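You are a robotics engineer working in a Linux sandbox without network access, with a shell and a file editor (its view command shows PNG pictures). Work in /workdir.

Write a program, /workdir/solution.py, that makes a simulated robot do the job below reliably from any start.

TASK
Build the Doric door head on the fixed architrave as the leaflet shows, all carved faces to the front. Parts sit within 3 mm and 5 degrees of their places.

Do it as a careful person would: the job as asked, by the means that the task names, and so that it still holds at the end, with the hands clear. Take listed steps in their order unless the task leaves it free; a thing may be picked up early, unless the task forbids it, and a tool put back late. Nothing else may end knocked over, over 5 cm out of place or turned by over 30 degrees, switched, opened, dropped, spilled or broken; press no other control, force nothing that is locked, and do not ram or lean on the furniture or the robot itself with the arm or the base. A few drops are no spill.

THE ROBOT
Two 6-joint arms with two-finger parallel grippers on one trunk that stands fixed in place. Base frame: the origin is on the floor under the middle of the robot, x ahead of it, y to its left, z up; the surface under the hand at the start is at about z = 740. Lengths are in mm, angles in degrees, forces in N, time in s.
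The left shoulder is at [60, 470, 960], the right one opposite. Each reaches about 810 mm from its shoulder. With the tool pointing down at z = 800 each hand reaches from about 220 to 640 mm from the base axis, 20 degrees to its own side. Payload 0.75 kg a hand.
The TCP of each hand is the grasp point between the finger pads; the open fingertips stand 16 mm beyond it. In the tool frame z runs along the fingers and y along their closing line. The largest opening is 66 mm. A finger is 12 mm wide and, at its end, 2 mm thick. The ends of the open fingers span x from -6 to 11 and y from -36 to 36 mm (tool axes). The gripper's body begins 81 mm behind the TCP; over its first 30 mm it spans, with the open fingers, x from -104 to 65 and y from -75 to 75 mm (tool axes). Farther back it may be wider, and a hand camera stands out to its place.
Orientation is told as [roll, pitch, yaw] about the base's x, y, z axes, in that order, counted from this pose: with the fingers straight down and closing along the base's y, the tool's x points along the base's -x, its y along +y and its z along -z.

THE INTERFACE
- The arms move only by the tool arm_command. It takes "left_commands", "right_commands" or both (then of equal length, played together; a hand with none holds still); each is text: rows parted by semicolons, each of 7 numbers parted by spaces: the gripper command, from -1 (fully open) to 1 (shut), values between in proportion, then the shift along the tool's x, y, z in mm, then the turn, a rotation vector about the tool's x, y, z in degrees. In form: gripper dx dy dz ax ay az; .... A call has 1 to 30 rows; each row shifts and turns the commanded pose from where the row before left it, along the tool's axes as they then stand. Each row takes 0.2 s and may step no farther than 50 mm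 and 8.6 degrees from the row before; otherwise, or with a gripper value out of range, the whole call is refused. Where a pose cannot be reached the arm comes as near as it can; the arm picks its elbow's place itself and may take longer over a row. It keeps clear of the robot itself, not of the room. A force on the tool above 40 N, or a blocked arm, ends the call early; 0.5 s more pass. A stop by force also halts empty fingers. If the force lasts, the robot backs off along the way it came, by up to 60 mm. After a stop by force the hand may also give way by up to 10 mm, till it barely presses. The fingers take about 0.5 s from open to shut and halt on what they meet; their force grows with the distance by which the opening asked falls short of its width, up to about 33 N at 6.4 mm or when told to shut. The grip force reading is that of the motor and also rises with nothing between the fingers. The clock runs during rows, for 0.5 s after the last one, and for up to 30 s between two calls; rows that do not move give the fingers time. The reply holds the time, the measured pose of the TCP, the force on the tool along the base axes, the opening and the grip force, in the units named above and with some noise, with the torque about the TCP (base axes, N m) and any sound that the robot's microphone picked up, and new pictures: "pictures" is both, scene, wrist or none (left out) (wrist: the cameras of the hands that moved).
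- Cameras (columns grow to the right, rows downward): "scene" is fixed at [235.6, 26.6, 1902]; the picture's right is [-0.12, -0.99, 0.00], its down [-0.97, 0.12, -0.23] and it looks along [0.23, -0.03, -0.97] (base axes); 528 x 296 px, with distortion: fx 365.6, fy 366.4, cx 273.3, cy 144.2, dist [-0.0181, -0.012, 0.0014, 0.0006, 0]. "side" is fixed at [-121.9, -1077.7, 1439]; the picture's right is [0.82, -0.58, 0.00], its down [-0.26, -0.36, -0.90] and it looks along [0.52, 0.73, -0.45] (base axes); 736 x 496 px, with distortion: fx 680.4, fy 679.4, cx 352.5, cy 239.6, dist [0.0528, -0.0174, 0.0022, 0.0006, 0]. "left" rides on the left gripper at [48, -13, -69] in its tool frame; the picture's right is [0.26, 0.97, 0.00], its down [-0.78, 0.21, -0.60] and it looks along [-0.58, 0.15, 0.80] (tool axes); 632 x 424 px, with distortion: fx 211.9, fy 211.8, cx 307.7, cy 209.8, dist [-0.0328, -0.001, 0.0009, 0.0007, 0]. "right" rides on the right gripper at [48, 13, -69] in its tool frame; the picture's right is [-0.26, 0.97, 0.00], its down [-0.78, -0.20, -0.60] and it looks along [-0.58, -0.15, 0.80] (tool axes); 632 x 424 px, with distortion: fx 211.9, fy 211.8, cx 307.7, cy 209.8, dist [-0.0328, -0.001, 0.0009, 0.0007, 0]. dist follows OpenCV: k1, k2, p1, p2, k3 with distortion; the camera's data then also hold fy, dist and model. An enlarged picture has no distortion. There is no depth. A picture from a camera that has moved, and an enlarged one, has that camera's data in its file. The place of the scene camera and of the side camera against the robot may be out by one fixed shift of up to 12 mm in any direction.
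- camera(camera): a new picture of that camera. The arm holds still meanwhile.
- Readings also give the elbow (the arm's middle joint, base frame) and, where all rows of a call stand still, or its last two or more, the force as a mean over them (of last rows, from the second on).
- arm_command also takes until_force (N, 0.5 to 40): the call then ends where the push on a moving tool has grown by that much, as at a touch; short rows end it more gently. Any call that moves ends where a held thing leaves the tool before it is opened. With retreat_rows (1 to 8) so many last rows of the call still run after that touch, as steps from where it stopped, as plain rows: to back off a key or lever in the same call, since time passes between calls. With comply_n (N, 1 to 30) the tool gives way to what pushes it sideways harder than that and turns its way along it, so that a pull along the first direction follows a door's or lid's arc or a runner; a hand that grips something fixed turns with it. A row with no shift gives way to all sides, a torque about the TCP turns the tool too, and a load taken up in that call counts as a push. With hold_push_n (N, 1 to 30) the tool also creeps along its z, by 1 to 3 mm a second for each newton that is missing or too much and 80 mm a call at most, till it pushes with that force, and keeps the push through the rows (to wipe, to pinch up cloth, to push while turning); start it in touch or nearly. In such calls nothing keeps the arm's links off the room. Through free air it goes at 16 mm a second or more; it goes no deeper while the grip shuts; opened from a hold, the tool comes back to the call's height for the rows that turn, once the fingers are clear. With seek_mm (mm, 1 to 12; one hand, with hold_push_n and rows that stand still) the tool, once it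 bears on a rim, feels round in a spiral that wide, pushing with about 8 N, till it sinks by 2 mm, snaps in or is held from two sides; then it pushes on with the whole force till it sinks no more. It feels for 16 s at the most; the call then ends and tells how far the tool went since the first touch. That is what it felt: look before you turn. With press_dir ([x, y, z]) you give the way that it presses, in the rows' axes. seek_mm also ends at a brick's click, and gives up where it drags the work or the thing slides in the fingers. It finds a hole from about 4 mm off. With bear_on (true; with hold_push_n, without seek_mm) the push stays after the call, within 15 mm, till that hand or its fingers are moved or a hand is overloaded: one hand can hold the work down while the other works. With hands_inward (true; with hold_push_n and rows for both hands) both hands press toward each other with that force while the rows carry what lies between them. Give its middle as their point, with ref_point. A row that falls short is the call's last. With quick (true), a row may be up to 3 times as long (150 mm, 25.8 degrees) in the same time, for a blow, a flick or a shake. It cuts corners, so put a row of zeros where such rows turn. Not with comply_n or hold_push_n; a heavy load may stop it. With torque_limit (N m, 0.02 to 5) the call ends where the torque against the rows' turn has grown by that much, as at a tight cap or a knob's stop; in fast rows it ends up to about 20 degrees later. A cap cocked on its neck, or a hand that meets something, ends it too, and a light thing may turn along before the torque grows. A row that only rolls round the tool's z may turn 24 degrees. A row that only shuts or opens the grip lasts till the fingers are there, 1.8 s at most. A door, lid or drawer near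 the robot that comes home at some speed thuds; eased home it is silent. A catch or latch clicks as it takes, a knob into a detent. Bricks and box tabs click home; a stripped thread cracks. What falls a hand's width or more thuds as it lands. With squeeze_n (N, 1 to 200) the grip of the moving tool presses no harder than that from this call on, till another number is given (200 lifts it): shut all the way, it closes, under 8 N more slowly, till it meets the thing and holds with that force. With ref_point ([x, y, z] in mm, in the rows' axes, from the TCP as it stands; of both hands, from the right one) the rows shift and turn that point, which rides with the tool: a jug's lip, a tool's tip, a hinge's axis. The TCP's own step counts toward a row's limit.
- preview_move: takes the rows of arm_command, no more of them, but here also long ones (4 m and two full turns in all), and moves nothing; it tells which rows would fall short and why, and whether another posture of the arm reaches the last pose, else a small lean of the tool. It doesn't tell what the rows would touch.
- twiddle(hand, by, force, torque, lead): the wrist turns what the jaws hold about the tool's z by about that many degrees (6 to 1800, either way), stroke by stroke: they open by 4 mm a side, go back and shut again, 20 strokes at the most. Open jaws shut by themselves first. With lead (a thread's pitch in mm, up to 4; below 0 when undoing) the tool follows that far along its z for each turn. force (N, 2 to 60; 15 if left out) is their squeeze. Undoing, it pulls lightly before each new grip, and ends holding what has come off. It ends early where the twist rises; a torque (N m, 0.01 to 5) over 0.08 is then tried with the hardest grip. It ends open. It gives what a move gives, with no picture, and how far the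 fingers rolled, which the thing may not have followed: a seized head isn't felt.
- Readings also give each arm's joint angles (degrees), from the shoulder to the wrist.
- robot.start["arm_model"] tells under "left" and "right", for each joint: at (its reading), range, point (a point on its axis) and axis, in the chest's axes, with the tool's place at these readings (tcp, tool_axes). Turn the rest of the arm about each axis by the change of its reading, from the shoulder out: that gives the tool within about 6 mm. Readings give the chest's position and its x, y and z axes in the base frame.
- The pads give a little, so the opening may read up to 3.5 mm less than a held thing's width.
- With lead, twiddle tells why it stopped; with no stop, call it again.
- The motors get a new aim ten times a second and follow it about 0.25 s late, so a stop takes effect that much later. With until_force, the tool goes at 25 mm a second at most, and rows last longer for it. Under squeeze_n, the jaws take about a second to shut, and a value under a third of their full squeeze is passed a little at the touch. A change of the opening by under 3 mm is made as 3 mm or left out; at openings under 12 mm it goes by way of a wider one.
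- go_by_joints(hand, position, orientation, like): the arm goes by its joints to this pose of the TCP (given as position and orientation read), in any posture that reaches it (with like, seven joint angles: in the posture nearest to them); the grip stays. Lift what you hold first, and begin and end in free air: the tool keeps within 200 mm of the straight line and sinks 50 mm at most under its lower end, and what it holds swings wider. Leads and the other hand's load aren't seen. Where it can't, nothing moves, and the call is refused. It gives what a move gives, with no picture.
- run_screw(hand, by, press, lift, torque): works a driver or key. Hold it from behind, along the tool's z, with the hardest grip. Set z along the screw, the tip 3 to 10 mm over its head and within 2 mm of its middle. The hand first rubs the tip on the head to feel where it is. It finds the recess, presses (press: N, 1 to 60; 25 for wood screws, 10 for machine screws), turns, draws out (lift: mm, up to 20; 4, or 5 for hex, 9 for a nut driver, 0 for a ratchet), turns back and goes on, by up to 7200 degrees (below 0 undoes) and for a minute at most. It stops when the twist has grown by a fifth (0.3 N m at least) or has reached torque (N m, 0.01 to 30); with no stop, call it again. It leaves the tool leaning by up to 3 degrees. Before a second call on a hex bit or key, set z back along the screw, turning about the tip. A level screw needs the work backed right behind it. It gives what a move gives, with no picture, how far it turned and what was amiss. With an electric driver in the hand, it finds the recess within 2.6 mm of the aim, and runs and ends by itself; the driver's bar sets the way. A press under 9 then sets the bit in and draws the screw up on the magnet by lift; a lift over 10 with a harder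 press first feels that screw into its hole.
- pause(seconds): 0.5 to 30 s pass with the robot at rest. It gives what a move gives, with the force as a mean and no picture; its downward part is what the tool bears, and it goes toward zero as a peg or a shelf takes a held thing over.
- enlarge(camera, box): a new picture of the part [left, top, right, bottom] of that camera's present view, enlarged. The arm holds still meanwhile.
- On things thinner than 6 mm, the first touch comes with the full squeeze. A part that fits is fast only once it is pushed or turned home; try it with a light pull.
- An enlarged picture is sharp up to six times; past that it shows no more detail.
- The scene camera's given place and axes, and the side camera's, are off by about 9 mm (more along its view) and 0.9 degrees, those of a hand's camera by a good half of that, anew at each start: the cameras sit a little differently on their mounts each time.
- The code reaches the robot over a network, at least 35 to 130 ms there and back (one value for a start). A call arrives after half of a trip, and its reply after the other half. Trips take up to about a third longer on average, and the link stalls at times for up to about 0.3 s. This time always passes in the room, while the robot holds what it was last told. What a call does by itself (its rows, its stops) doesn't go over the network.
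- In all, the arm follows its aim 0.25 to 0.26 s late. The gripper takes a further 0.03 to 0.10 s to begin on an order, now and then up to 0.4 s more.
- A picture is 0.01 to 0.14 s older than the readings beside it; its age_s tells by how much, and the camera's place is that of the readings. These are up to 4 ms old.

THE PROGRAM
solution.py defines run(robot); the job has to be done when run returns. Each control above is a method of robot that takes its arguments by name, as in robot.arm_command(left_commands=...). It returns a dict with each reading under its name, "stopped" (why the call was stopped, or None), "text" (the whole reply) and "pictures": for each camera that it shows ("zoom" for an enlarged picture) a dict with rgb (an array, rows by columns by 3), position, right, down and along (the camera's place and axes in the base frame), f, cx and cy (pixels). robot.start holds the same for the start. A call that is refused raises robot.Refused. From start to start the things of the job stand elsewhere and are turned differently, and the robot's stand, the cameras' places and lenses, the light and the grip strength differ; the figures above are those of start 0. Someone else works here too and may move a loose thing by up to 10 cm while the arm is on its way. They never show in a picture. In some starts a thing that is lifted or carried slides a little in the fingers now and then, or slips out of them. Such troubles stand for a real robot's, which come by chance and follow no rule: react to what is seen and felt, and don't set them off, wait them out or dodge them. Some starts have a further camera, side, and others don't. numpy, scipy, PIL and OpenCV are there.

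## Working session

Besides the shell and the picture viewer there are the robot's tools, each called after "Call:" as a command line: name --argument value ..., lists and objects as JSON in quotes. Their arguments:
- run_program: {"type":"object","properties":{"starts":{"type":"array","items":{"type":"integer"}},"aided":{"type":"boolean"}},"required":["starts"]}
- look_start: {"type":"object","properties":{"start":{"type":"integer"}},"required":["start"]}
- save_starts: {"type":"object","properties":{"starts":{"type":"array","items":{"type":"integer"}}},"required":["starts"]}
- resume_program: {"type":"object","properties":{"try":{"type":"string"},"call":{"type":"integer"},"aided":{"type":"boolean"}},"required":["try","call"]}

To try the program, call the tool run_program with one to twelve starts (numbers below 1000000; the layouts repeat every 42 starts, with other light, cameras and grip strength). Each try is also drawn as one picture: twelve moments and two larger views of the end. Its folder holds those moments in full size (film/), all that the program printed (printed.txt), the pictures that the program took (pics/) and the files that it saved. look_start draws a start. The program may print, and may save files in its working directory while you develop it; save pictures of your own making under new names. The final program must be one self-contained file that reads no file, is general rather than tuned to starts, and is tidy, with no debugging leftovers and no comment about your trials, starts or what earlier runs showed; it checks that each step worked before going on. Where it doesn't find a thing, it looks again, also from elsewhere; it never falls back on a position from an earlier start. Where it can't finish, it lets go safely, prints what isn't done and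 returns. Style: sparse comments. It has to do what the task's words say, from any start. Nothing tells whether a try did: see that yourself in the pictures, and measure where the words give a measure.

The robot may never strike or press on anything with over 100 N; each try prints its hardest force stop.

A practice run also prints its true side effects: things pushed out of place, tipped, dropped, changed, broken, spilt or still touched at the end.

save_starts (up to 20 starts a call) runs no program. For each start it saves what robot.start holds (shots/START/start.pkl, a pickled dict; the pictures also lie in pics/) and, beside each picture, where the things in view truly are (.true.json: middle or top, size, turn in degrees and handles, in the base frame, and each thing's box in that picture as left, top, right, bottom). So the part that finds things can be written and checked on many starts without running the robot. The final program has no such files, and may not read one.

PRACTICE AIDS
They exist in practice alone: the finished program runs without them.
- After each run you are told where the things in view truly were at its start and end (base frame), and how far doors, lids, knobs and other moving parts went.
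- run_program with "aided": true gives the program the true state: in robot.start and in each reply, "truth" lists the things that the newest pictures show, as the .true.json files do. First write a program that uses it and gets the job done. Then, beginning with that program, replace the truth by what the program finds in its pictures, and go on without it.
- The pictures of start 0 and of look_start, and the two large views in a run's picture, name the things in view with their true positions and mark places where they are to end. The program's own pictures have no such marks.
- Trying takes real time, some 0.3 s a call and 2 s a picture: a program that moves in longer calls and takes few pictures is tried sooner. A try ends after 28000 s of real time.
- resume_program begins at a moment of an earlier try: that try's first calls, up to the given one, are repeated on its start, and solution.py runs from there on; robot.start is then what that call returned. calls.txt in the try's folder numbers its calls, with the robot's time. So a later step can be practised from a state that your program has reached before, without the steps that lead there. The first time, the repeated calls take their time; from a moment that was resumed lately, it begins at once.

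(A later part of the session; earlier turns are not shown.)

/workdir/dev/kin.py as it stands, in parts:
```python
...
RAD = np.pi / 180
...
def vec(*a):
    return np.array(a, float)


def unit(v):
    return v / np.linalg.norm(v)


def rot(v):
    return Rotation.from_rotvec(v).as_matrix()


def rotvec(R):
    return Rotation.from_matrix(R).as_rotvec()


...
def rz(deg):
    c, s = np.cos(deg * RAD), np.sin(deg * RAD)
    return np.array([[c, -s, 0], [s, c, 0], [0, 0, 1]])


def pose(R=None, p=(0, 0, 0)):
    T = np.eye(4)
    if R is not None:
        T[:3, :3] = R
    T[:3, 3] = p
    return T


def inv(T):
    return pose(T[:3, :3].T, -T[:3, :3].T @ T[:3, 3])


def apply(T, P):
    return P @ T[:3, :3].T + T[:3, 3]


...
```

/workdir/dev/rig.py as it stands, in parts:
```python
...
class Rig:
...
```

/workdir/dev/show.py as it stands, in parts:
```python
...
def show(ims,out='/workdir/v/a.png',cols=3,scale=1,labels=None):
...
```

View /workdir/v/a.png

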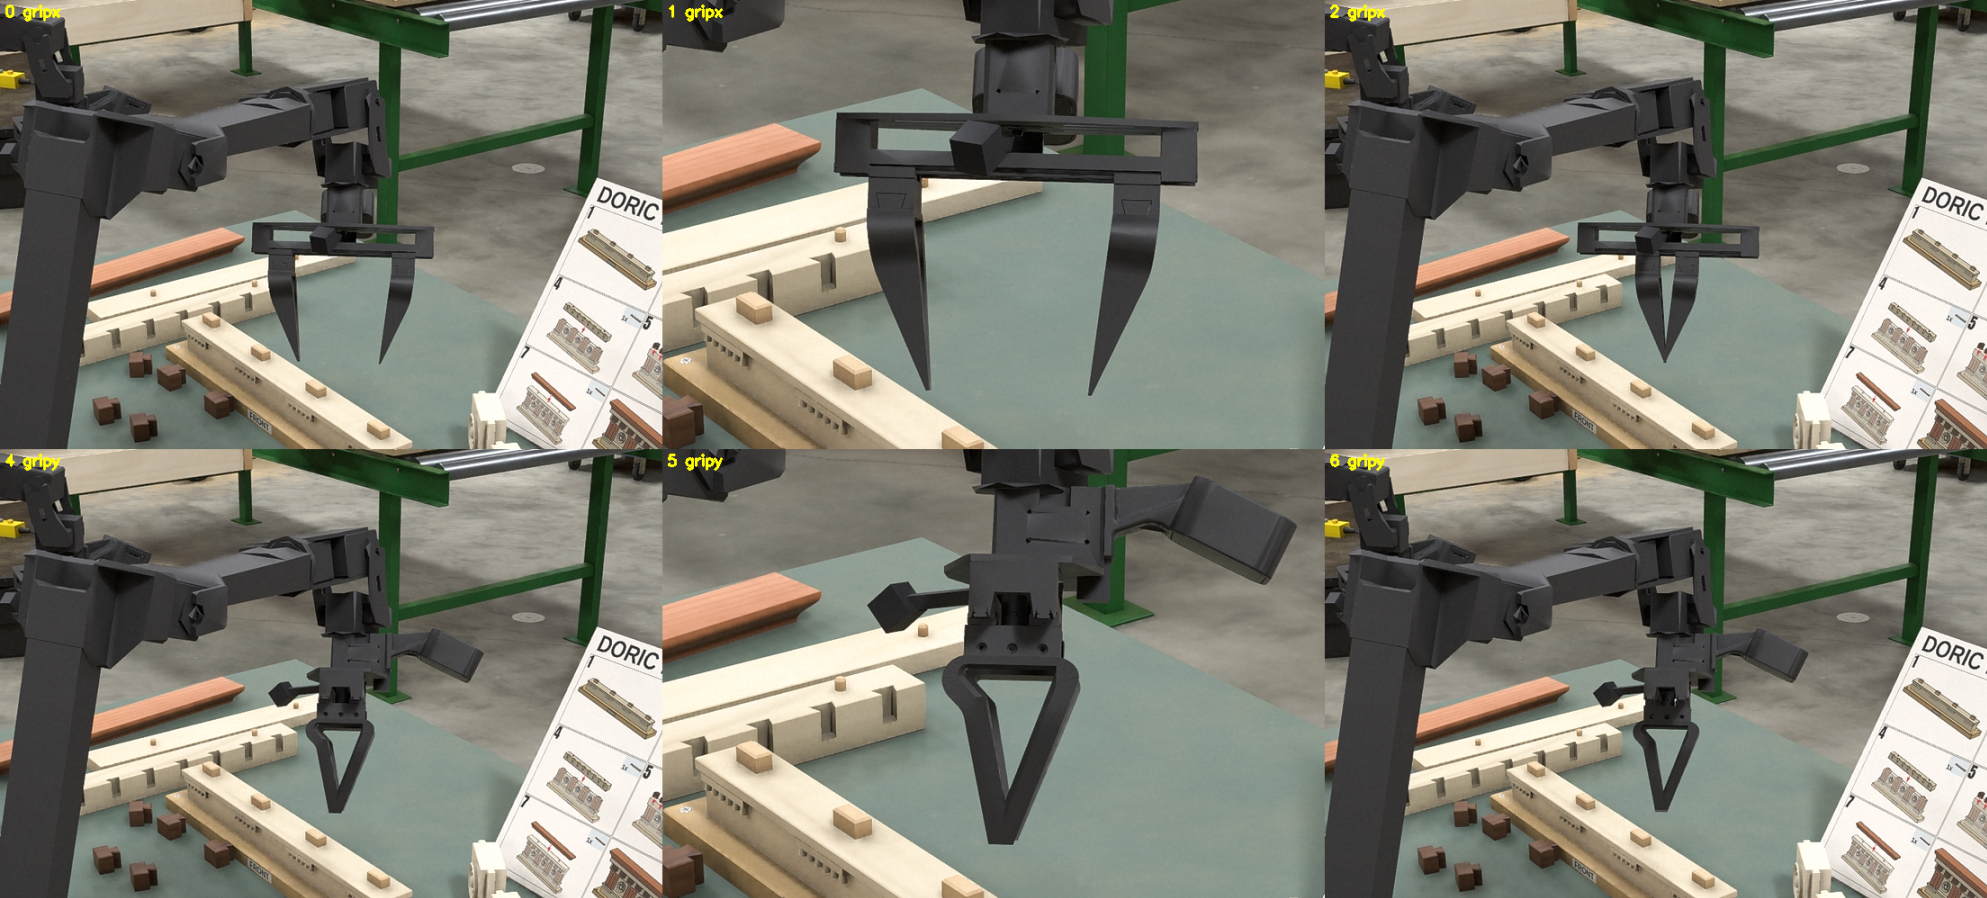

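View /workdir/v/b.png

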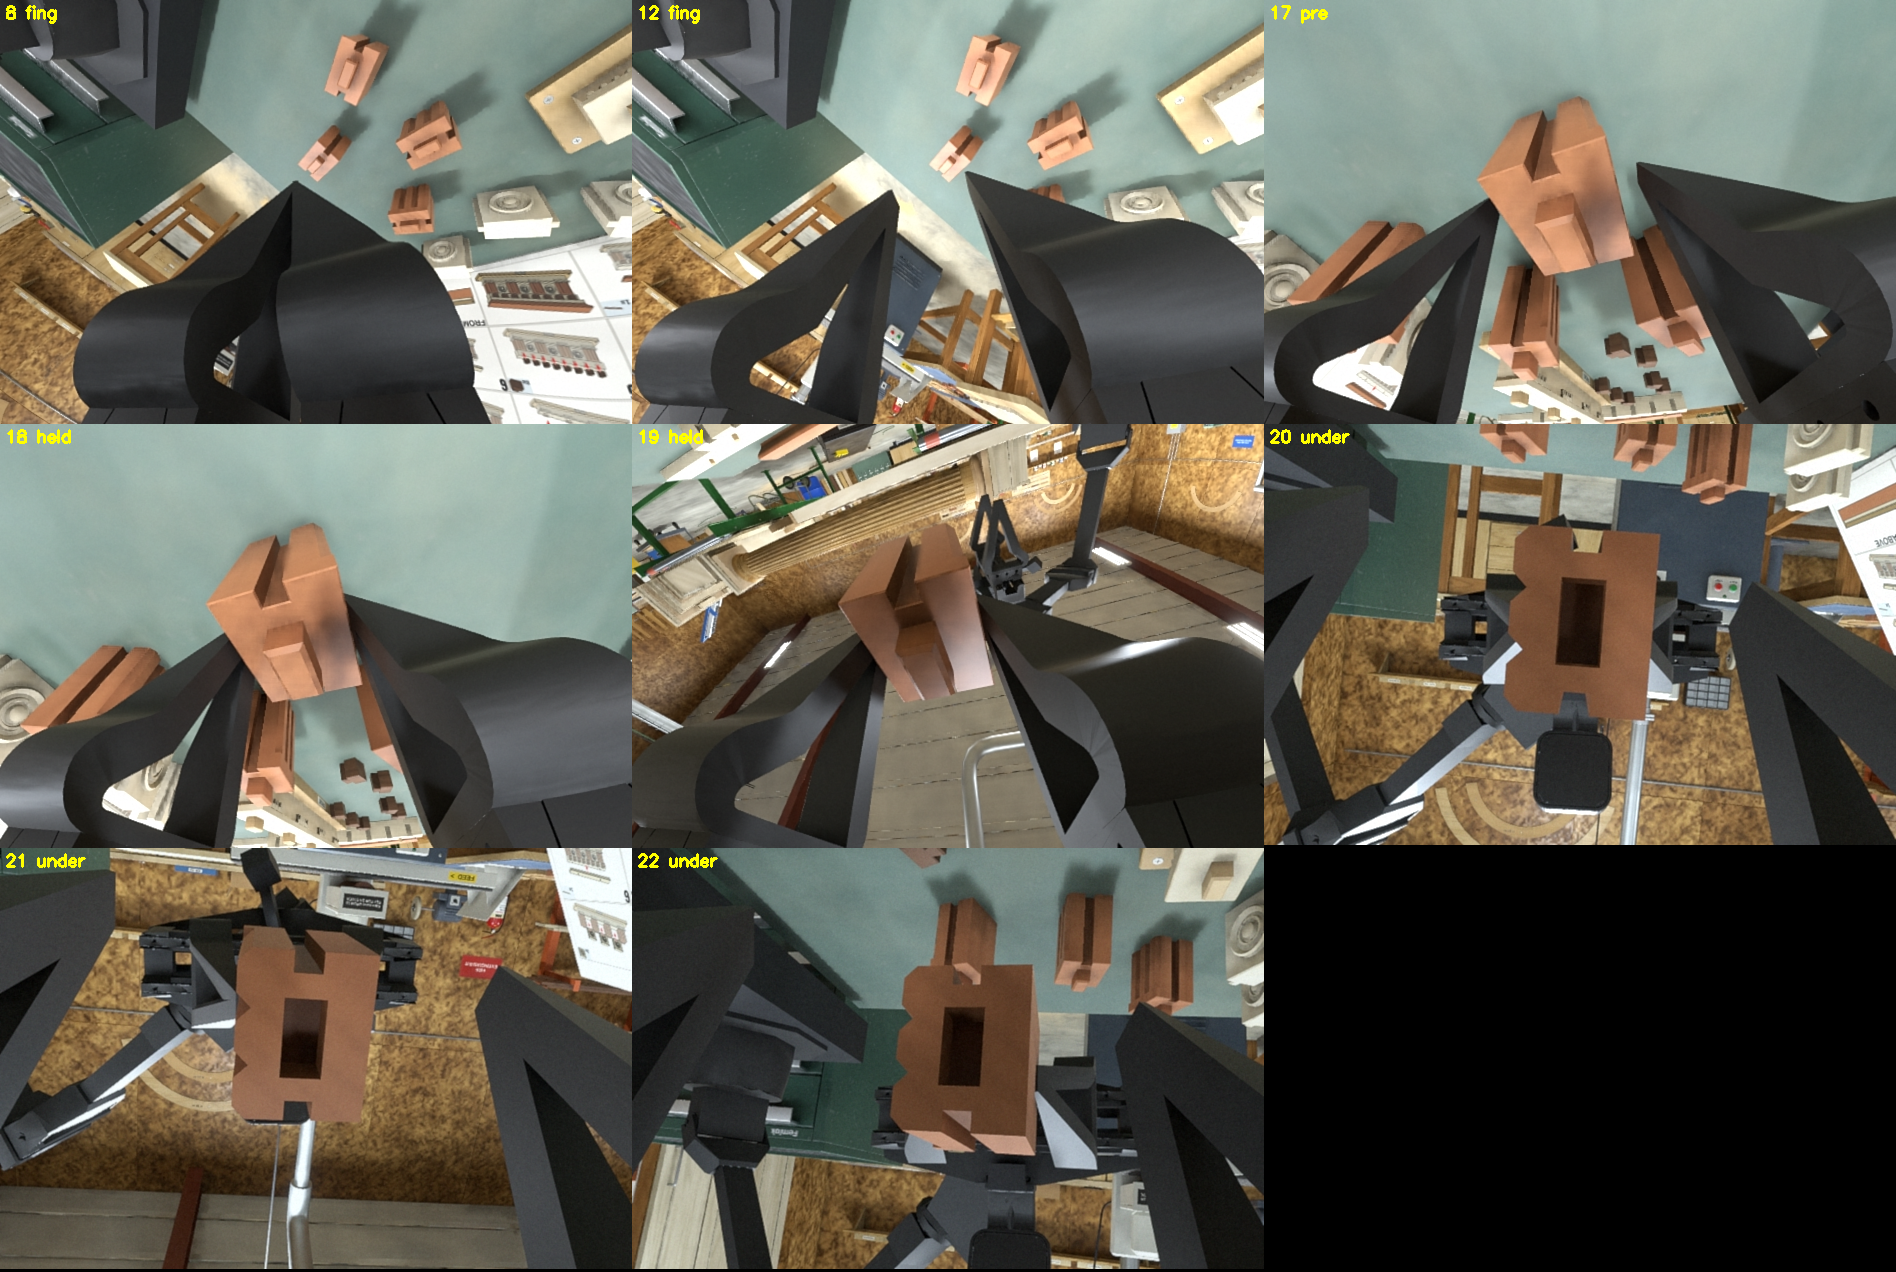

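```bash
cd /workdir; cat > dev/vis.py <<'E'
import cv2
from scipy.spatial import ConvexHull
from kin import *

TABLE_Z = 740.0
TABLE, CREAM, TAN, BRICK, WALNUT, ROBOT, UNKNOWN = range(7)
REDNESS = vec(0.0, 0.22, 0.34, 0.6, 0.5, 0.0, 0.0)


def inset(poly, by):
    d = np.roll(poly, -1, 0) - poly
    n = np.c_[-d[:, 1], d[:, 0]] / np.linalg.norm(d, axis=1)[:, None]
    n *= np.sign((n * (poly.mean(0) - poly)).sum())
    m = np.roll(n, 1, 0)
    return poly + by * (n + m) / (1 + (n * m).sum(1))[:, None]


def prism(poly, z0, z1, top=0.0, foot=0.0):
    poly = np.array(poly, float)
    rings = [(poly, z0 + foot), (poly, z1 - top)]
    rings += [(inset(poly, c), z) for c, z in ((foot, z0), (top, z1)) if c]
    return np.vstack([np.c_[ring, np.full(len(ring), z)] for ring, z in rings])


def box(x0, x1, y0, y1, z0, z1, top=0.0, foot=0.0):
    return prism([(x0, y0), (x1, y0), (x1, y1), (x0, y1)], z0, z1, top, foot)


def circle(x, y, r, n=12):
    a = np.arange(n) * 2 * np.pi / n
    return np.c_[x + r * np.cos(a), y + r * np.sin(a)]


class Shape:
    """A union of convex pieces, with points along its visible creases."""

    def __init__(self, pieces, edges=True):
        hulls = [ConvexHull(v) for v, _ in pieces]
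        planes = [h.equations[np.unique(h.equations.round(4), axis=0, return_index=True)[1]] for h in hulls]
        self.planes = [p.astype('f4') for p in planes]
        self.stuff = [m for _, m in pieces]
        self.corners = np.vstack([v for v, _ in pieces])
        self.lo, self.hi = self.corners.min(0), self.corners.max(0)
        self.bounds = np.array([[v.min(0), v.max(0)] for v, _ in pieces])
        self.middle = (self.lo + self.hi) / 2
        if edges:
            self.trace(hulls)

    def depth(self, P):
        """Signed distance, under-estimated beyond corners."""
        return np.min([(P @ p[:, :3].T + p[:, 3]).max(-1) for p in self.planes], 0)

    def trace(self, hulls):
        rows, first = [], 0
        for h in hulls:
            for f, others in enumerate(h.neighbors):
                for k, g in enumerate(others):
                    n1, n2 = h.equations[f, :3], h.equations[g, :3]
                    if g > f and n1 @ n2 < 0.9999:
                        i, j = np.delete(h.simplices[f], k) + first
                        length = np.linalg.norm(self.corners[j] - self.corners[i])
                        n = int(length / (0.6 if length < 100 else 1.5)) + 1
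                        s = np.arange(n)
                        rows.append(np.c_[np.tile([i, j, length / n, *n1, *n2], (n, 1)), (s + 0.5) / n,
                                          (s * 0.618034 + 0.37 * len(rows)) % 1])
            first += len(h.points)
        e = np.vstack(rows)
        a, b = self.corners[e[:, 0].astype(int)], self.corners[e[:, 1].astype(int)]
        P, t = a + (b - a) * e[:, 9:10], (b - a) / np.linalg.norm(b - a, axis=1)[:, None]
        u, v = e[:, 3:6], np.cross(t, e[:, 3:6])
        solid = sum((self.depth(P + 0.1 * (np.cos(w) * u + np.sin(w) * v)) < 0).astype(int)
                    for w in (np.arange(24) + 0.5) * np.pi / 12)
        smooth = (e[:, 3:6] * e[:, 6:9]).sum(1) > 0.82
        keep = np.where(smooth, solid <= 12, (np.abs(solid - 12) > 1) & (solid < 23))
        self.edge = e[keep]
        self.P, self.tangent, self.smooth = P[keep], t[keep], smooth[keep]

    def cast(self, origin, rays, reach, stuff):
        """Shorten `reach` along each ray to its first hit, noting what was hit."""
        with np.errstate(divide='ignore', invalid='ignore'):
            back = 1 / rays
            a, b = (self.lo - origin) * back, (self.hi - origin) * back
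            near, far = np.minimum(a, b).max(1), np.maximum(a, b).min(1)
            some = np.flatnonzero((near <= far) & (far > 0) & (near < reach))
            if not len(some):
                return
            d, best, what = rays[some].astype('f4').T, reach[some], stuff[some]
            for p, m in zip(self.planes, self.stuff):
                slope = p[:, :3] @ d
                t = -(p[:, :3] @ origin + p[:, 3] + 0.02).astype('f4')[:, None] / slope
                near = np.where(slope < 0, t, -1e9).max(0)
                hit = (near < np.where(slope >= 0, t, 1e9).min(0)) & (near > 0) & (near < best)
                best[hit], what[hit] = near[hit], m
            reach[some], stuff[some] = best, what


class Body:
    def __init__(self, kind, shape, T):
        self.kind, self.shape, self.T = kind, shape, T

    @property
    def middle(self):
        return apply(self.T, self.shape.middle)


def cast(bodies, origin, rays):
    reach, stuff = np.full(len(rays), 5000.0), np.full(len(rays), UNKNOWN)
    down = rays[:, 2] < -0.05
    t = (TABLE_Z - origin[2]) / rays[down, 2]
    spot = origin + rays[down] * t[:, None]
    reach[down] = t + 8
    stuff[down] = np.where((spot[:, 0] > 200) & (spot[:, 0] < 950) & (np.abs(spot[:, 1]) < 560), TABLE, UNKNOWN)
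    for b in bodies:
        R = b.T[:3, :3]
        b.shape.cast((origin - b.T[:3, 3]) @ R, rays @ R, reach, stuff)
    return reach, stuff


def sample(image, at):
    flat = at.reshape(-1, at.shape[-2], 2).astype('f4')
    out = cv2.remap(image, flat[..., 0], flat[..., 1], cv2.INTER_LINEAR, borderMode=cv2.BORDER_REPLICATE)
    return out.reshape(at.shape[:-1] + image.shape[2:])


class Picture:
    def __init__(self, data):
        self.rgb = data['rgb']
        self.size = np.array(self.rgb.shape[1::-1])
        self.f, self.c = vec(data['f'], data.get('fy', data['f'])), vec(data['cx'], data['cy'])
        self.dist = data.get('dist') if data.get('dist') is not None else [0] * 5
        u, _, v = np.linalg.svd(np.array([data['right'], data['down'], data['along']]).T)
        self.given = pose(u @ v, data['position'])
        tone = cv2.GaussianBlur(np.sqrt(self.rgb.astype('f4') + 6), (0, 0), 0.8)
        self.gx, self.gy = (cv2.Scharr(tone, -1, a, b, scale=1 / 32) for a, b in ((1, 0), (0, 1)))
        self.red = 2 * np.log(tone[..., 0] / tone[..., 1])
        self.grain = max(0.025, float(np.median(np.linalg.norm(self.gx[::3, ::3], axis=2))))

    def project(self, Q):
        z = np.maximum(Q[:, 2], 1.0)
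        x, y = Q[:, 0] / z, Q[:, 1] / z
        k1, k2, p1, p2, k3 = self.dist
        r = np.minimum(x * x + y * y, 4.0)
        g = 1 + r * (k1 + r * (k2 + r * k3)) if np.abs(self.c / self.f).max() > 1 else 1 + np.minimum(r, 1) * (k1 + np.minimum(r, 1) * k2)
        return np.c_[x * g + 2 * p1 * x * y + p2 * (r + 2 * x * x), y * g + p1 * (r + 2 * y * y) + 2 * p2 * x * y] * self.f + self.c

    def inside(self, uv, border=3):
        return ((uv > border) & (uv < self.size - 1 - border)).all(1)


class Outline:
    """The edge points of some bodies that one picture should show."""

    def __init__(self, pic, C, bodies, others, spacing=4.0, most=500):
        self.pic, eye, W = pic, C[:3, 3], inv(C)
        parts = []
        for k, b in enumerate(bodies):
            s, M = b.shape, W @ b.T
            Q, t = apply(M, s.P), s.tangent @ M[:3, :3].T
            uv = pic.project(Q)
            step = np.linalg.norm(pic.project(Q + t) - uv, axis=1)
            view = s.P - apply(inv(b.T), eye)
            f1, f2 = (view * s.edge[:, 3:6]).sum(1), (view * s.edge[:, 6:9]).sum(1)
            ok = (Q[:, 2] > 8) & pic.inside(uv) & (~s.smooth | (f1 * f2 < 0)) & (step > 0.15 * pic.f[0] / np.abs(Q[:, 2]))
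            share = step * s.edge[:, 2]
            i = np.flatnonzero(ok & (s.edge[:, 10] < share / max(spacing, share[ok].sum() / (2.5 * most))))
            parts.append((np.full(len(i), k), i, s.P[i], s.tangent[i], apply(b.T, s.P[i]), s.tangent[i] @ b.T[:3, :3].T))
        who, index, P, tangent, X, t = (np.concatenate(c) for c in zip(*parts))
        far = np.linalg.norm(X - eye, axis=1)
        rays = (X - eye) / far[:, None]
        everything = list(bodies) + list(others)
        ok = cast(everything, eye, rays)[0] > far - 0.4
        aside = np.cross(t[ok], rays[ok])
        aside *= (2.5 / pic.f[0] / np.linalg.norm(aside, axis=1))[:, None]
        sides = cast(everything, eye, np.vstack([rays[ok] - aside, rays[ok] + aside]))[1].reshape(2, -1)
        clear = (sides != ROBOT).all(0)
        ok[ok] = clear
        self.who, self.index, self.P, self.tangent, self.sides = who[ok], index[ok], P[ok], tangent[ok], sides[:, clear]
        self.known = (self.sides != UNKNOWN).all(0)
        self.step = REDNESS[self.sides[1]] - REDNESS[self.sides[0]]

    def place(self, C, poses):
        T = (inv(C) @ np.array(poses))[self.who]
        self.Q = np.einsum('nij,nj->ni', T[:, :3, :3], self.P) + T[:, :3, 3]
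        self.uv = self.pic.project(self.Q)
        t = self.pic.project(self.Q + 0.1 * np.einsum('nij,nj->ni', T[:, :3, :3], self.tangent)) - self.uv
        self.normal = np.c_[t[:, 1], -t[:, 0]] / (np.linalg.norm(t, axis=1)[:, None] + 1e-12)

    def search(self, reach):
        """The best few picture edges across each point: their places and how well they suit."""
        pic, n = self.pic, self.normal
        s = np.arange(-reach - 2, reach + 3)
        at = self.uv[:, None] + s[None, :, None] * n[:, None]
        t = 1.5 * np.c_[-n[:, 1], n[:, 0]][:, None]
        gx, gy = (sum(sample(g, at + k * t) for k in (-1, 0, 1)) / 3 for g in (pic.gx, pic.gy))
        nx, ny = n[:, 0, None, None], n[:, 1, None, None]
        across, along = np.linalg.norm(gx * nx + gy * ny, axis=2), np.linalg.norm(gy * nx - gx * ny, axis=2)
        red = sample(pic.red, at)
        a, m, b = across[:, 1:-3], across[:, 2:-2], across[:, 3:-1]
        peak = (m >= a) & (m > b) & (m > 2.0 * along[:, 2:-2]) & (m > 2.0 * pic.grain)
        miss = (red[:, 4:] - red[:, :-4] - 0.85 * self.step[:, None]) / (0.11 + 0.3 * np.abs(self.step[:, None]))
        suits = np.where(self.known[:, None], 0.15 + 0.85 * np.exp(-0.5 * miss ** 2), 0.6)
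        worth = peak * suits * m / (m + 5 * pic.grain)
        where = s[2:-2] + 0.5 * (a - b) / np.minimum(a - 2 * m + b, -1e-9)
        top = np.argsort(-worth, 1)[:, :4]
        self.worth = np.take_along_axis(worth, top, 1)
        self.found = self.uv[:, None] + (np.take_along_axis(where, top, 1) * (self.worth > 0))[..., None] * n[:, None]

    def match(self, sigma):
        d = ((self.found - self.uv[:, None]) * self.normal[:, None]).sum(2)
        p = self.worth * np.exp(-0.5 * (d / sigma) ** 2)
        total = p.sum(1)
        self.fit = p.max(1)
        return (p * d).sum(1) / (total + 1e-9), total / (total + 0.15)

    def pull(self):
        """Pixels along the normal per mm of motion, in the camera's axes."""
        n = self.normal * self.pic.f / self.Q[:, 2:]
        return np.c_[n, -(n * self.Q[:, :2]).sum(1) / self.Q[:, 2]]


def nudge(T, d, about):
    R = rot(d[3:] * RAD)
    return pose(R @ T[:3, :3], about + R @ (T[:3, 3] - about) + d[:3])


def offset(T, T0, about):
    """The nudge that takes T0 to T."""
    D = T @ inv(T0)
    return np.r_[apply(D, about) - about, rotvec(D[:3, :3]) / RAD]
E
cat > dev/dims.py <<'E'
from vis import *
D=dict(
tw=26,tf=-19,tb=20,tc=-20,th=66,tcap=57,gw=4,gd=7,gy=0,ten_l=12,ten_w=6,ten_h=12,ten_c=1.5,ten_y=0,gl=8.67,glw=4,gld=3.5,
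pw=30,pf=-13,pb=13,ph=65.5,pt=37,ptw=3.5,pc=.8,pr=23,pri=19,prh=5,prz=33,
dw=14,dd=17,dh=22.5,dn=5.5,dt=8.5,dl=11,dc=.8,
bl=205,bf=-21,bb=21,bh=36,sp=50,sn=6,st=9,sl=11.5,sz=13,pinx=145,piny=3,pinr=4,pinh=9,pinc=1.3,
al=215,af=-42,ab=42,ah=14,ac=1.,a2l=194,a2f=-20,a2b=20,a3l=198,a3f=-24,a3b=24,a3z=44,a3h=50,a3c=1.,pitch=112,ten_ay=0,reg_w=26,reg_z=40,reg_f=-23,
cl=212,cf=-28,cb=28,ch=16,cc=1.,cpx=130,cpy=0,
kl=225,kf=-29,kb=29,kh=22,kz=17,kl0=213,kf0=-17,kz0=3)
class N:
    def __init__(s,d): s.__dict__.update(d)
def tenon(p,x,y,z,m): return (box(x-p.ten_l,x+p.ten_l,y-p.ten_w,y+p.ten_w,z,z+p.ten_h,p.ten_c),m)
def pin(p,x,y,z): return (prism(circle(x,y,p.pinr),z,z+p.pinh,p.pinc),TAN)
def triglyph(p):
    w=p.tw;y=p.tf+p.gld;a=p.gy-p.gw;b=p.gy+p.gw
    v=[box(-w,w,b,p.tb,0,p.th),box(-w+p.gd,w-p.gd,a,b,0,p.th),box(-w,w,y,a,0,p.th),box(-w,w,p.tc,y,p.tcap,p.th)]
    for x0,x1 in((-w,-p.gl),(-p.gl,p.gl),(p.gl,w)): v.append(prism([(x0,y),(x0+p.glw,p.tf),(x1-p.glw,p.tf),(x1,y)],0,p.tcap))
    return [(i,BRICK) for i in v]+[tenon(p,0,p.ten_y,p.th,BRICK)]
def panel(p):
    ring=np.vstack([np.insert(circle(0,p.prz,r,20),1,y,1) for r,y in((p.pr,p.pf),(p.pri+2,p.pf-p.prh))])
    return [(box(-p.pw,p.pw,p.pf,p.pb,0,p.ph,p.pc,p.pc),CREAM),(box(p.pw-1,p.pt,-p.ptw,p.ptw,0,p.ph,p.pc,p.pc),CREAM),(box(-p.pt,1-p.pw,-p.ptw,p.ptw,0,p.ph,p.pc,p.pc),CREAM),(ring,CREAM)]
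def dentil(p):
    return [(box(-p.dw,p.dw,-p.dd,0,0,p.dh,p.dc,p.dc),WALNUT),(prism([(-p.dn,-1),(p.dn,-1),(p.dt,p.dl),(-p.dt,p.dl)],0,p.dh,p.dc,p.dc),WALNUT)]
def band(p):
    y=p.bf+p.sl;v=[box(-p.bl,p.bl,y,p.bb,0,p.bh),box(-p.bl,p.bl,p.bf,y,0,p.sz)]
    for i in range(9):
        a,b=(i-4.5)*p.sp,(i-3.5)*p.sp
        L=[(-p.bl,y),(-p.bl,p.bf)] if i==0 else [(a+p.st,y),(a+p.sn,p.bf)]
        R=[(p.bl,p.bf),(p.bl,y)] if i==8 else [(b-p.sn,p.bf),(b-p.st,y)]
        v.append(prism(L+R,p.sz,p.bh))
    return [(i,CREAM) for i in v]+[pin(p,s*p.pinx,p.piny,p.bh) for s in(-1,1)]
def architrave(p):
    v=[(box(-p.al,p.al,p.af,p.ab,0,p.ah,p.ac),TAN),(box(-p.a2l,p.a2l,p.a2f,p.a2b,p.ah,p.a3z),CREAM),(box(-p.a3l,p.a3l,p.a3f,p.a3b,p.a3z,p.a3h,p.a3c),CREAM)]
    for i in range(4):
        x=(i-1.5)*p.pitch;v+=[tenon(p,x,p.ten_ay,p.a3h,TAN),(box(x-p.reg_w,x+p.reg_w,p.reg_f,p.a2f,p.reg_z,p.a3z),CREAM)]
    return v
def corona(p): return [(box(-p.cl,p.cl,p.cf,p.cb,0,p.ch,p.cc,p.cc),CREAM)]+[pin(p,s*p.cpx,p.cpy,p.ch) for s in(-1,1)]
def crown(p): return [(box(-p.kl,p.kl,p.kf,p.kb,p.kz,p.kh),BRICK),(np.vstack([box(-p.kl,p.kl,p.kf,p.kb,p.kz-.01,p.kz)[4:],box(-p.kl0,p.kl0,p.kf0,p.kb,p.kz0,p.kz0+.01)[:4]]),BRICK),(box(-p.kl0,p.kl0,p.kf0,p.kb,0,p.kz0),BRICK)]
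MAKE=dict(triglyph=triglyph,panel=panel,dentil=dentil,band=band,architrave=architrave,corona=corona,crown=crown)
def shapes(d): return {k:Shape(f(N(d))) for k,f in MAKE.items()}
def draw(pic,C,bodies,others=(),scale=1,col=(0,255,255),img=None,spacing=2.):
    im=cv2.resize(pic.rgb,None,fx=scale,fy=scale,interpolation=cv2.INTER_CUBIC) if img is None else img
    o=Outline(pic,C,bodies,others,spacing,3000)
    if len(o.who)==0: return im
    o.place(C,[b.T for b in bodies]);o.search(4);o.match(1.0)
    for (u,v),f in zip((o.uv+.5)*scale-.5,o.fit): im[int(round(v)),int(round(u))]=(0,0,255) if f>.2 else (255,0,255)
    return im
E
cat > /tmp/t.py <<'E'
import sys,time,pickle;sys.path.insert(0,'/workdir/dev')
from dims import *;from show import show
t=time.time();S=shapes(D);print(time.time()-t,{k:len(s.P) for k,s in S.items()})
import json
th=json.load(open('/workdir/shots/0/pics/000_side.true.json'))['things']
B=[]
for x in th:
    k=x['name'].split()[-1];T=pose(rz(x['yaw']),x['centre']);T=T@pose(None,-S[k].middle);T[2,3]=740;B.append(Body(k,S[k],T))
B+=[Body('architrave',S['architrave'],pose(rz(-90),[578,-22,740])),Body('corona',S['corona'],pose(rz(0),[722,352,740])),Body('crown',S['crown'],pose(rz(5),[590,462,740]))]
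L=pickle.load(open('/workdir/runs/005_start0/log.pkl','rb'))
print([(i,l['cam']) for i,l in enumerate(L) if i>44]);print(L[1]['pic']['cx'],L[1]['pic']['f'],L[1]['pic'].keys())
ims=[]
for i in [48,49,50,51,52,53,56,57,20]:
    p=Picture(L[i]['pic']);t=time.time();ims.append(draw(p,p.given,B));print(time.time()-t,p.grain)
show(ims,cols=3,scale=0.9)
E
python3 /tmp/t.py
```

```text
0.40315866470336914 {'triglyph': 3854, 'panel': 2952, 'dentil': 1090, 'band': 4696, 'architrave': 9140, 'corona': 3792, 'crown': 3584}
[(45, 'left'), (46, 'scene'), (47, 'side'), (48, 'scene'), (49, 'side'), (50, 'scene'), (51, 'side'), (52, 'scene'), (53, 'side'), (54, 'scene'), (55, 'side'), (56, 'scene'), (57, 'side')]
334.7 514.1 dict_keys(['position', 'right', 'down', 'along', 'f', 'cx', 'cy', 'age_s', 'rgb'])
0.05971717834472656 0.05618653446435928
0.10333514213562012 0.047817204147577286
0.054793596267700195 0.05418802425265312
0.08748459815979004 0.04278653860092163
0.033323049545288086 0.060892991721630096
0.06920599937438965 0.0338393971323967
0.023177623748779297 0.048509381711483
0.05353522300720215 0.04237212985754013
0.07861471176147461 0.04050023853778839
```

View /workdir/v/a.png

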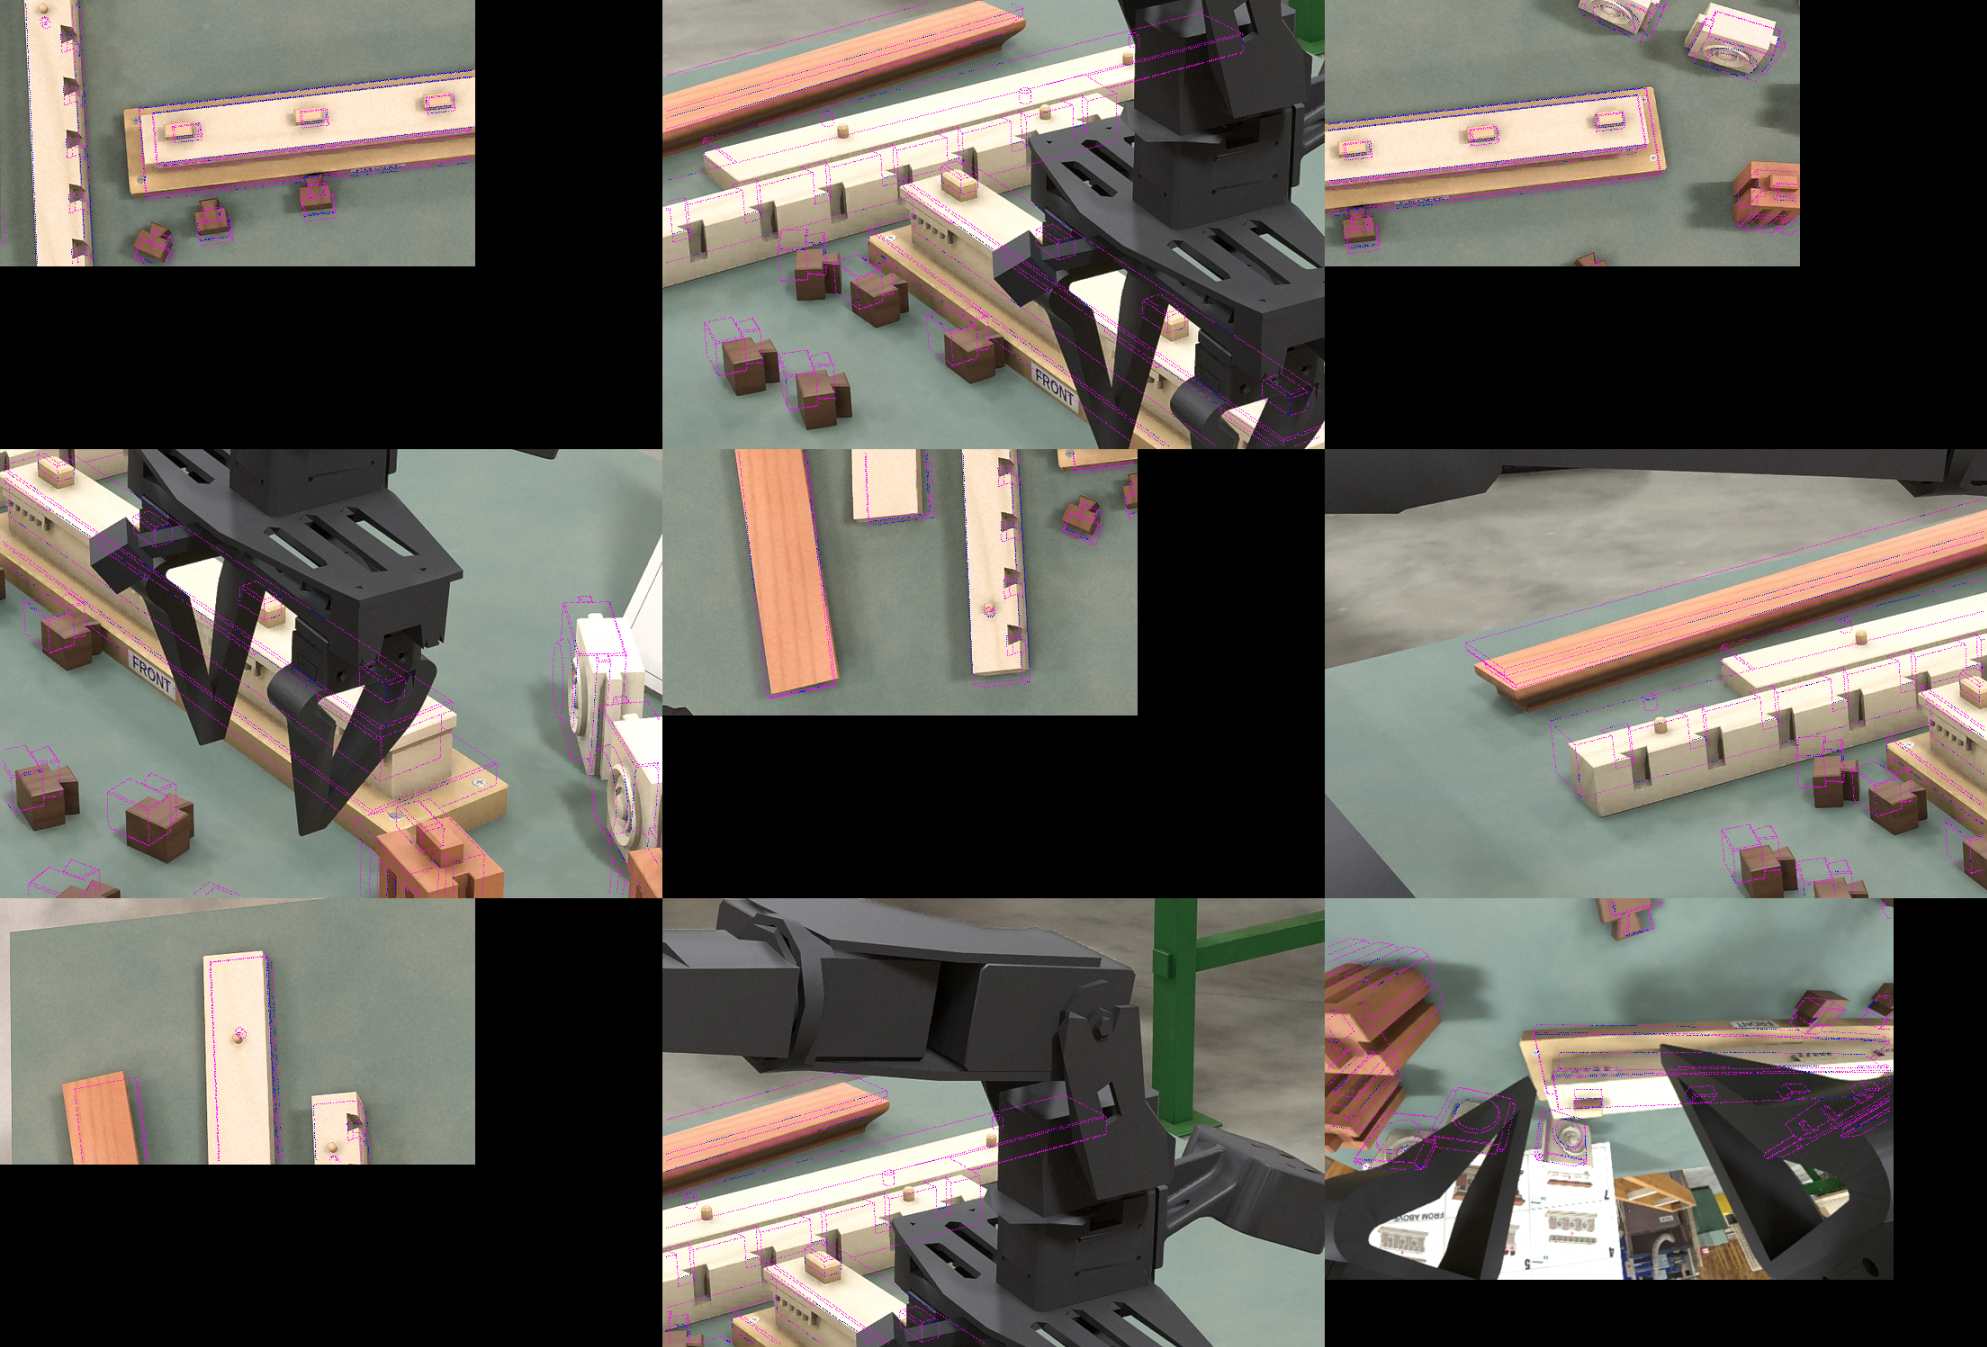

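```bash
cd /workdir; cat >> dev/vis.py <<'E'


def weights(mm, deg):
    return np.diag(1 / np.r_[np.broadcast_to(mm, 3), np.broadcast_to(deg, 3)] ** 2.0)


def cues(pic, blur):
    """Per edge direction: how much of an edge, and how much of a step in redness, lies near each pixel."""
    small = max(1, int(blur / 1.5))
    out = []
    xx, xy, yy = ((a * b).sum(2) for a, b in ((pic.gx, pic.gx), (pic.gx, pic.gy), (pic.gy, pic.gy)))
    rx_, ry_ = (cv2.Sobel(pic.red, -1, a, b, scale=1 / 8) for a, b in ((1, 0), (0, 1)))
    for w in np.arange(8) * np.pi / 8:
        c, s = np.float32(np.cos(w)), np.float32(np.sin(w))
        power = np.maximum(c * c * xx + 2 * c * s * xy + s * s * yy, 0)
        facing = (power / (xx + yy + 1e-9)) ** 4
        both = np.dstack([facing * power / (power + (6 * pic.grain) ** 2), facing * (c * rx_ + s * ry_)])
        both = cv2.GaussianBlur(cv2.resize(both, None, fx=1 / small, fy=1 / small, interpolation=cv2.INTER_AREA), (0, 0), blur / small)
        both[..., 0] = (both[..., 0] - cv2.blur(both[..., 0], (int(8 * blur / small) | 1,) * 2)) * blur
        both[..., 1] = np.clip(both[..., 1] * blur * 2.5, -0.6, 0.6)
        out.append(both)
    return np.array(out), small


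def rough(pic, C, bodies, others, reach, turns, blur=2.5, keep=3):
    """Camera poses, turned by up to `reach` pixels, from which the bodies would look as pictured."""
    o = Outline(pic, C, bodies, others, 5.0, 120)
    if len(o.who) < 12:
        return []
    o.place(C, [b.T for b in bodies])
    maps, small = cues(pic, blur)
    pick = np.random.default_rng(0).permutation(len(o.who))[:450]
    angle = np.round(np.arctan2(o.normal[pick, 1], o.normal[pick, 0]) / np.pi * 8).astype(int) % 16
    step = (o.step * o.known)[pick] * np.where(angle < 8, 1, -1)
    Q, uv = o.Q[pick], o.uv[pick]
    centre = np.median(Q, 0)
    z = unit(centre)
    x = unit(np.cross([0, 1, 0], z))
    axes = [x, np.cross(z, x), z]
    slopes = [(pic.project(Q @ rot(1e-3 * a).T) - uv) * 1e3 for a in axes]
    slopes.append(pic.project(Q + z) - uv)
    g = np.arange(-int(reach / blur), int(reach / blur) + 1) * blur / pic.f[0]
    pan = np.stack(np.meshgrid(g, g), -1).reshape(-1, 2)
    pan = pan[np.hypot(*pan.T) <= g[-1] * 1.05]
    moved = (pan[:, :1, None] * slopes[0] + pan[:, 1:, None] * slopes[1]).astype('f4') / small
    h, w = maps.shape[1:3]
    table, base = maps.reshape(-1, 2), angle % 8 * h * w
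    found = []
    for roll, back in turns:
        at = (moved + ((uv + roll * RAD * slopes[2] + back * slopes[3] + 0.5) / small).astype('f4')).astype('i4')
        seen = (at[..., 0] >= 0) & (at[..., 0] < w) & (at[..., 1] >= 0) & (at[..., 1] < h)
        got = table[np.where(seen, base + at[..., 1] * w + at[..., 0], 0)]
        score = ((got[..., 0] + 3 * got[..., 1] * step) * seen).mean(1)
        for i in np.argsort(-score)[:40]:
            found.append((score[i], *pan[i], roll, back))
    out = []
    for s, a, b, roll, back in sorted(found, reverse=True):
        if len(out) < keep and all(np.hypot(a - p[0], b - p[1]) * pic.f[0] > 2.2 * blur for p, _ in out):
            out.append(((a, b), C @ inv(pose(rot(a * axes[0] + b * axes[1] + roll * RAD * z), back * z))))
    return [T for _, T in out]


class Fit:
    """Fits a camera's pose and those of some bodies to pictures taken from one place."""

    def __init__(self, pics, C, bodies, others=(), camera=None, loose=None):
        self.pics, self.C, self.others = pics, C, list(others)
        self.bodies = [Body(b.kind, b.shape, b.T) for b in bodies]
        self.camera = camera
        self.loose = loose or {}

    def run(self, sigmas, most=400):
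        blocks = {k: 6 + 6 * i for i, k in enumerate(self.loose)}
        n = 6 + 6 * len(blocks)
        outlines = []
        for turn, sigma in enumerate(sigmas):
            if turn in (0, len(sigmas) // 2):
                outlines = [o for o in (Outline(p, self.C, self.bodies, self.others, 4.0, most) for p in self.pics) if len(o.who)]
            for o in outlines:
                o.place(self.C, [b.T for b in self.bodies])
                o.search(int(2.5 * sigma + 2))
            for _ in range(4):
                H, g = np.zeros((n, n)), np.zeros(n)
                middles = np.array([b.middle for b in self.bodies])
                for o in outlines:
                    o.place(self.C, [b.T for b in self.bodies])
                    d, w = o.match(sigma)
                    pull, X = o.pull() @ self.C[:3, :3].T, apply(self.C, o.Q)
                    J = np.zeros((len(d), n))
                    J[:, :6] = -np.c_[pull, np.cross(X - self.C[:3, 3], pull) * RAD]
                    own = np.c_[pull, np.cross(X - middles[o.who], pull) * RAD]
                    for k, at in blocks.items():
                        J[:, at:at + 6] = own * (o.who == k)[:, None]
                    w = w / (2.0 * max(sigma, 1.0)) ** 2
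                    H += J.T @ (J * w[:, None])
                    g += J.T @ (w * d)
                self.seen_weight = H.copy()
                cost = 0.0
                if self.camera is None:
                    H[:6, :6] += 1e12 * np.eye(6)
                priors = [(at, self.bodies[k].T, middles[k], self.loose[k]) for k, at in blocks.items()]
                for at, T, about, prior in priors + [(0, self.C, self.C[:3, 3], self.camera)] * (self.camera is not None):
                    e = offset(T, prior[0], about)
                    H[at:at + 6, at:at + 6] += prior[1]
                    g[at:at + 6] -= prior[1] @ e
                    cost += e @ prior[1] @ e
                d = np.linalg.solve(H, g) * 1.3
                self.C = nudge(self.C, d[:6], self.C[:3, 3])
                for k, at in blocks.items():
                    self.bodies[k].T = nudge(self.bodies[k].T, d[at:at + 6], middles[k])
        self.count, self.hits = np.zeros(len(self.bodies)), np.zeros(len(self.bodies))
        for o in outlines:
            o.place(self.C, [b.T for b in self.bodies])
            o.match(0.9)
            self.count += np.bincount(o.who, minlength=len(self.bodies))
            self.hits += np.bincount(o.who, o.fit, len(self.bodies))
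        self.outlines, self.spread, self.blocks, self.strain = outlines, np.linalg.inv(H), blocks, cost
        self.scores = self.hits / np.maximum(self.count, 1)
        self.score = self.hits.sum() / max(self.count.sum(), 1)
        return self
E
cat > dev/ba.py <<'E'
import sys,time,pickle,json,glob;sys.path.insert(0,'/workdir/dev')
from dims import *;from show import show
from PIL import Image
np.set_printoptions(suppress=True,precision=2,linewidth=200)
def load_pics(d):
    out=[]
    for f in sorted(glob.glob(d+'/pics/*.json')):
        if 'true' in f: continue
        p=json.load(open(f));p['rgb']=np.array(Image.open(f[:-5]+'.png').convert('RGB'));p['name']=f;out.append(p)
    return out
def truth_bodies(S,i=0):
    th=json.load(open(f'/workdir/shots/{i}/pics/000_side.true.json'))['things'];B=[]
    for x in th:
        k=x['name'].split()[-1];T=pose(rz(x['yaw']),x['centre']);T=T@pose(None,-S[k].middle);T[2,3]=740;B.append(Body(k,S[k],T))
    return B
def finger_shape(s):
    v=[(x,s*y,z) for x,y,z in [(11,-1,18),(-5,-1,18),(11,4,18),(-5,4,18),(22,20,-32),(-26,20,-32),(22,3,-32),(-26,3,-32)]]
    w=[(x,s*y,z) for x,y,z in [(20,20,-30),(-26,20,-30),(20,3,-30),(-26,3,-30)]]+[(x,s*y,z) for x in(31,-30) for y in(4,29) for z in(-40,-56)]
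    return Shape([(np.array(v,float),ROBOT),(np.array(w,float),ROBOT),(box(-20,22,min(s*4,s*29),max(s*4,s*29),-75,-50),ROBOT)],False)
FS={s:finger_shape(s) for s in(-1,1)}
def fingers(T,g): return [Body('f',FS[s],T@pose(None,[0,s*g/2,0])) for s in(-1,1)]
from rig import Rig
class _R: start=pickle.load(open('/workdir/shots/0/start.pkl','rb'))
CAM=Rig(_R).cam
E
cat > /tmp/t.py <<'E'
import sys;sys.path.insert(0,'/workdir/dev')
from ba import *
S=shapes(D);B=truth_bodies(S)
B+=[Body('architrave',S['architrave'],pose(rz(-90),[580,-20,740])),Body('corona',S['corona'],pose(rz(0),[724,358,740])),Body('crown',S['crown'],pose(rz(5),[592,464,740]))]
L=pickle.load(open('/workdir/runs/005_start0/log.pkl','rb'))
P2=load_pics('/workdir/runs/002_start0')
G=[]
side=[p for p in P2 if abs(p['position'][2]-1439)<1 and 'zoom' in p['name']]
side=[side[i] for i in(10,11,12,13,14)]+[L[i]['pic'] for i in(49,53,55,57)]
scene=[L[i]['pic'] for i in(48,50,52,54,56)]+[p for p in P2 if abs(p['position'][2]-1902)<1][-1:]
G=[('side',side),('scene',scene)]+[(L[i]['cam'],[L[i]['pic'],L[i+1]['pic']]) for i in range(0,46,2)]
out=[];ims=[]
flat=weights([1.5,1.5,.01],[.01,.01,1]);free=weights([8,8,.01],[.01,.01,2])
for cam,ps in G:
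    t=time.time();pics=[Picture(p) for p in ps];C=pics[0].given
    hand=cam in CAM
    oth=fingers(C@inv(CAM[cam]),66) if hand else []
    best=None
    for C1 in rough(pics[0],C,B,oth,30 if hand else 60,[(r,b) for r in(-4,-2,0,2,4) for b in (-6,0,6)] if hand else [(0,0)],2.5 if hand else 4):
        oth=fingers(C1@inv(CAM[cam]),66) if hand else []
        f=Fit(pics[:1] if hand else pics,C1,B,oth,(C,weights(10,4 if hand else 1)),{k:(B[k].T,flat if k<16 else free) for k in range(len(B))}).run([4,3,2,1.5,1],200)
        if best is None or f.score>best.score: best=f
    print(cam,'%.2f'%best.score,offset(best.C,C,C[:3,3]),'%.1fs'%(time.time()-t))
    if not hand:
        for k in(16,17,18): B[k].T=best.bodies[k].T;print(B[k].T[:3,3],np.arctan2(B[k].T[1,0],B[k].T[0,0])/RAD)
    out.append((cam,ps,best.C))
    if hand: ims.append(draw(pics[1],best.C,best.bodies,fingers(best.C@inv(CAM[cam]),66)))
pickle.dump((out,[(b.kind,b.T) for b in B]),open('/workdir/dev/ba0.pkl','wb'))
show([ims[i] for i in(0,2,4,6,8,10,12,15,20)],cols=3)
E
python3 /tmp/t.py
```

```text
side 0.38 [-8.98  7.36  3.02  0.32 -0.05 -0.19] 3.6s
[575.58 -25.34 740.  ] -89.96725562249739
[717.42 360.08 740.  ] -0.7850223125681951
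[586.23 463.54 740.  ] 7.089077357225715
scene 0.40 [ 7.24 13.45  8.3  -0.71  0.86 -0.12] 1.7s
[571.52 -24.29 740.  ] -90.0554516947
[715.4  357.27 740.  ] -1.2687903224841641
[584.77 464.06 740.  ] 6.5108572586226865
right 0.44 [ 1.32  7.29 -4.85  1.3   0.07 -3.56] 0.5s
right 0.46 [-6.49  1.95 -2.88  0.05  0.25 -3.26] 0.5s
right 0.37 [-3.21  3.68 -6.05  1.39  1.2  -2.84] 0.5s
right 0.45 [-2.06 -5.77 -5.44  0.34  1.07 -3.11] 0.5s
right 0.46 [-4.17  3.13 -4.42  1.69  0.54 -2.91] 0.4s
right 0.37 [ -2.52  -7.95 -12.39   2.19   0.33  -3.11] 0.4s
right 0.42 [-4.24  0.01 -4.96  1.61  1.53 -2.35] 0.4s
right 0.43 [-6.48  0.94 -1.44 -0.21 -0.11 -2.85] 0.4s
right 0.41 [ 2.25  4.01 -6.43  0.34 -0.2  -3.38] 0.5s
right 0.36 [ 4.12 -2.59 -5.42 -0.55 -0.31 -3.02] 0.4s
right 0.42 [-2.3   3.12 -4.78  1.54  0.82 -2.96] 0.5s
right 0.43 [ 4.26  5.48  1.87  0.28  2.03 -2.26] 0.5s
left 0.38 [ 7.25  9.67 -3.07  0.05  1.37 -1.26] 0.5s
left 0.38 [ 3.32  5.76 -4.51 -1.15 -0.18 -1.52] 0.5s
left 0.40 [ 1.92  7.88 -2.69 -2.91  0.41 -0.86] 0.5s
left 0.43 [ 1.27 15.46 -0.85 -1.29  2.27 -0.9 ] 0.5s
left 0.43 [ 7.43 10.05 -3.9  -0.34  0.64 -0.56] 0.5s
left 0.38 [ 3.75 13.98 -5.71 -3.34  0.87 -1.34] 0.5s
left 0.39 [  5.86   5.77 -10.55  -3.88   1.87  -1.52] 0.5s
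left 0.43 [13.25 -9.23 -8.57 -0.63 -0.2   0.07] 0.4s
left 0.53 [ 6.38  3.45 -6.57 -0.47  0.53 -0.38] 0.4s
left 0.39 [-3.23  7.81 -4.13 -0.23  1.35 -0.69] 0.3s
left 0.27 [ 4.52 -9.41 -8.39 -2.56  0.86 -0.5 ] 0.5s
```

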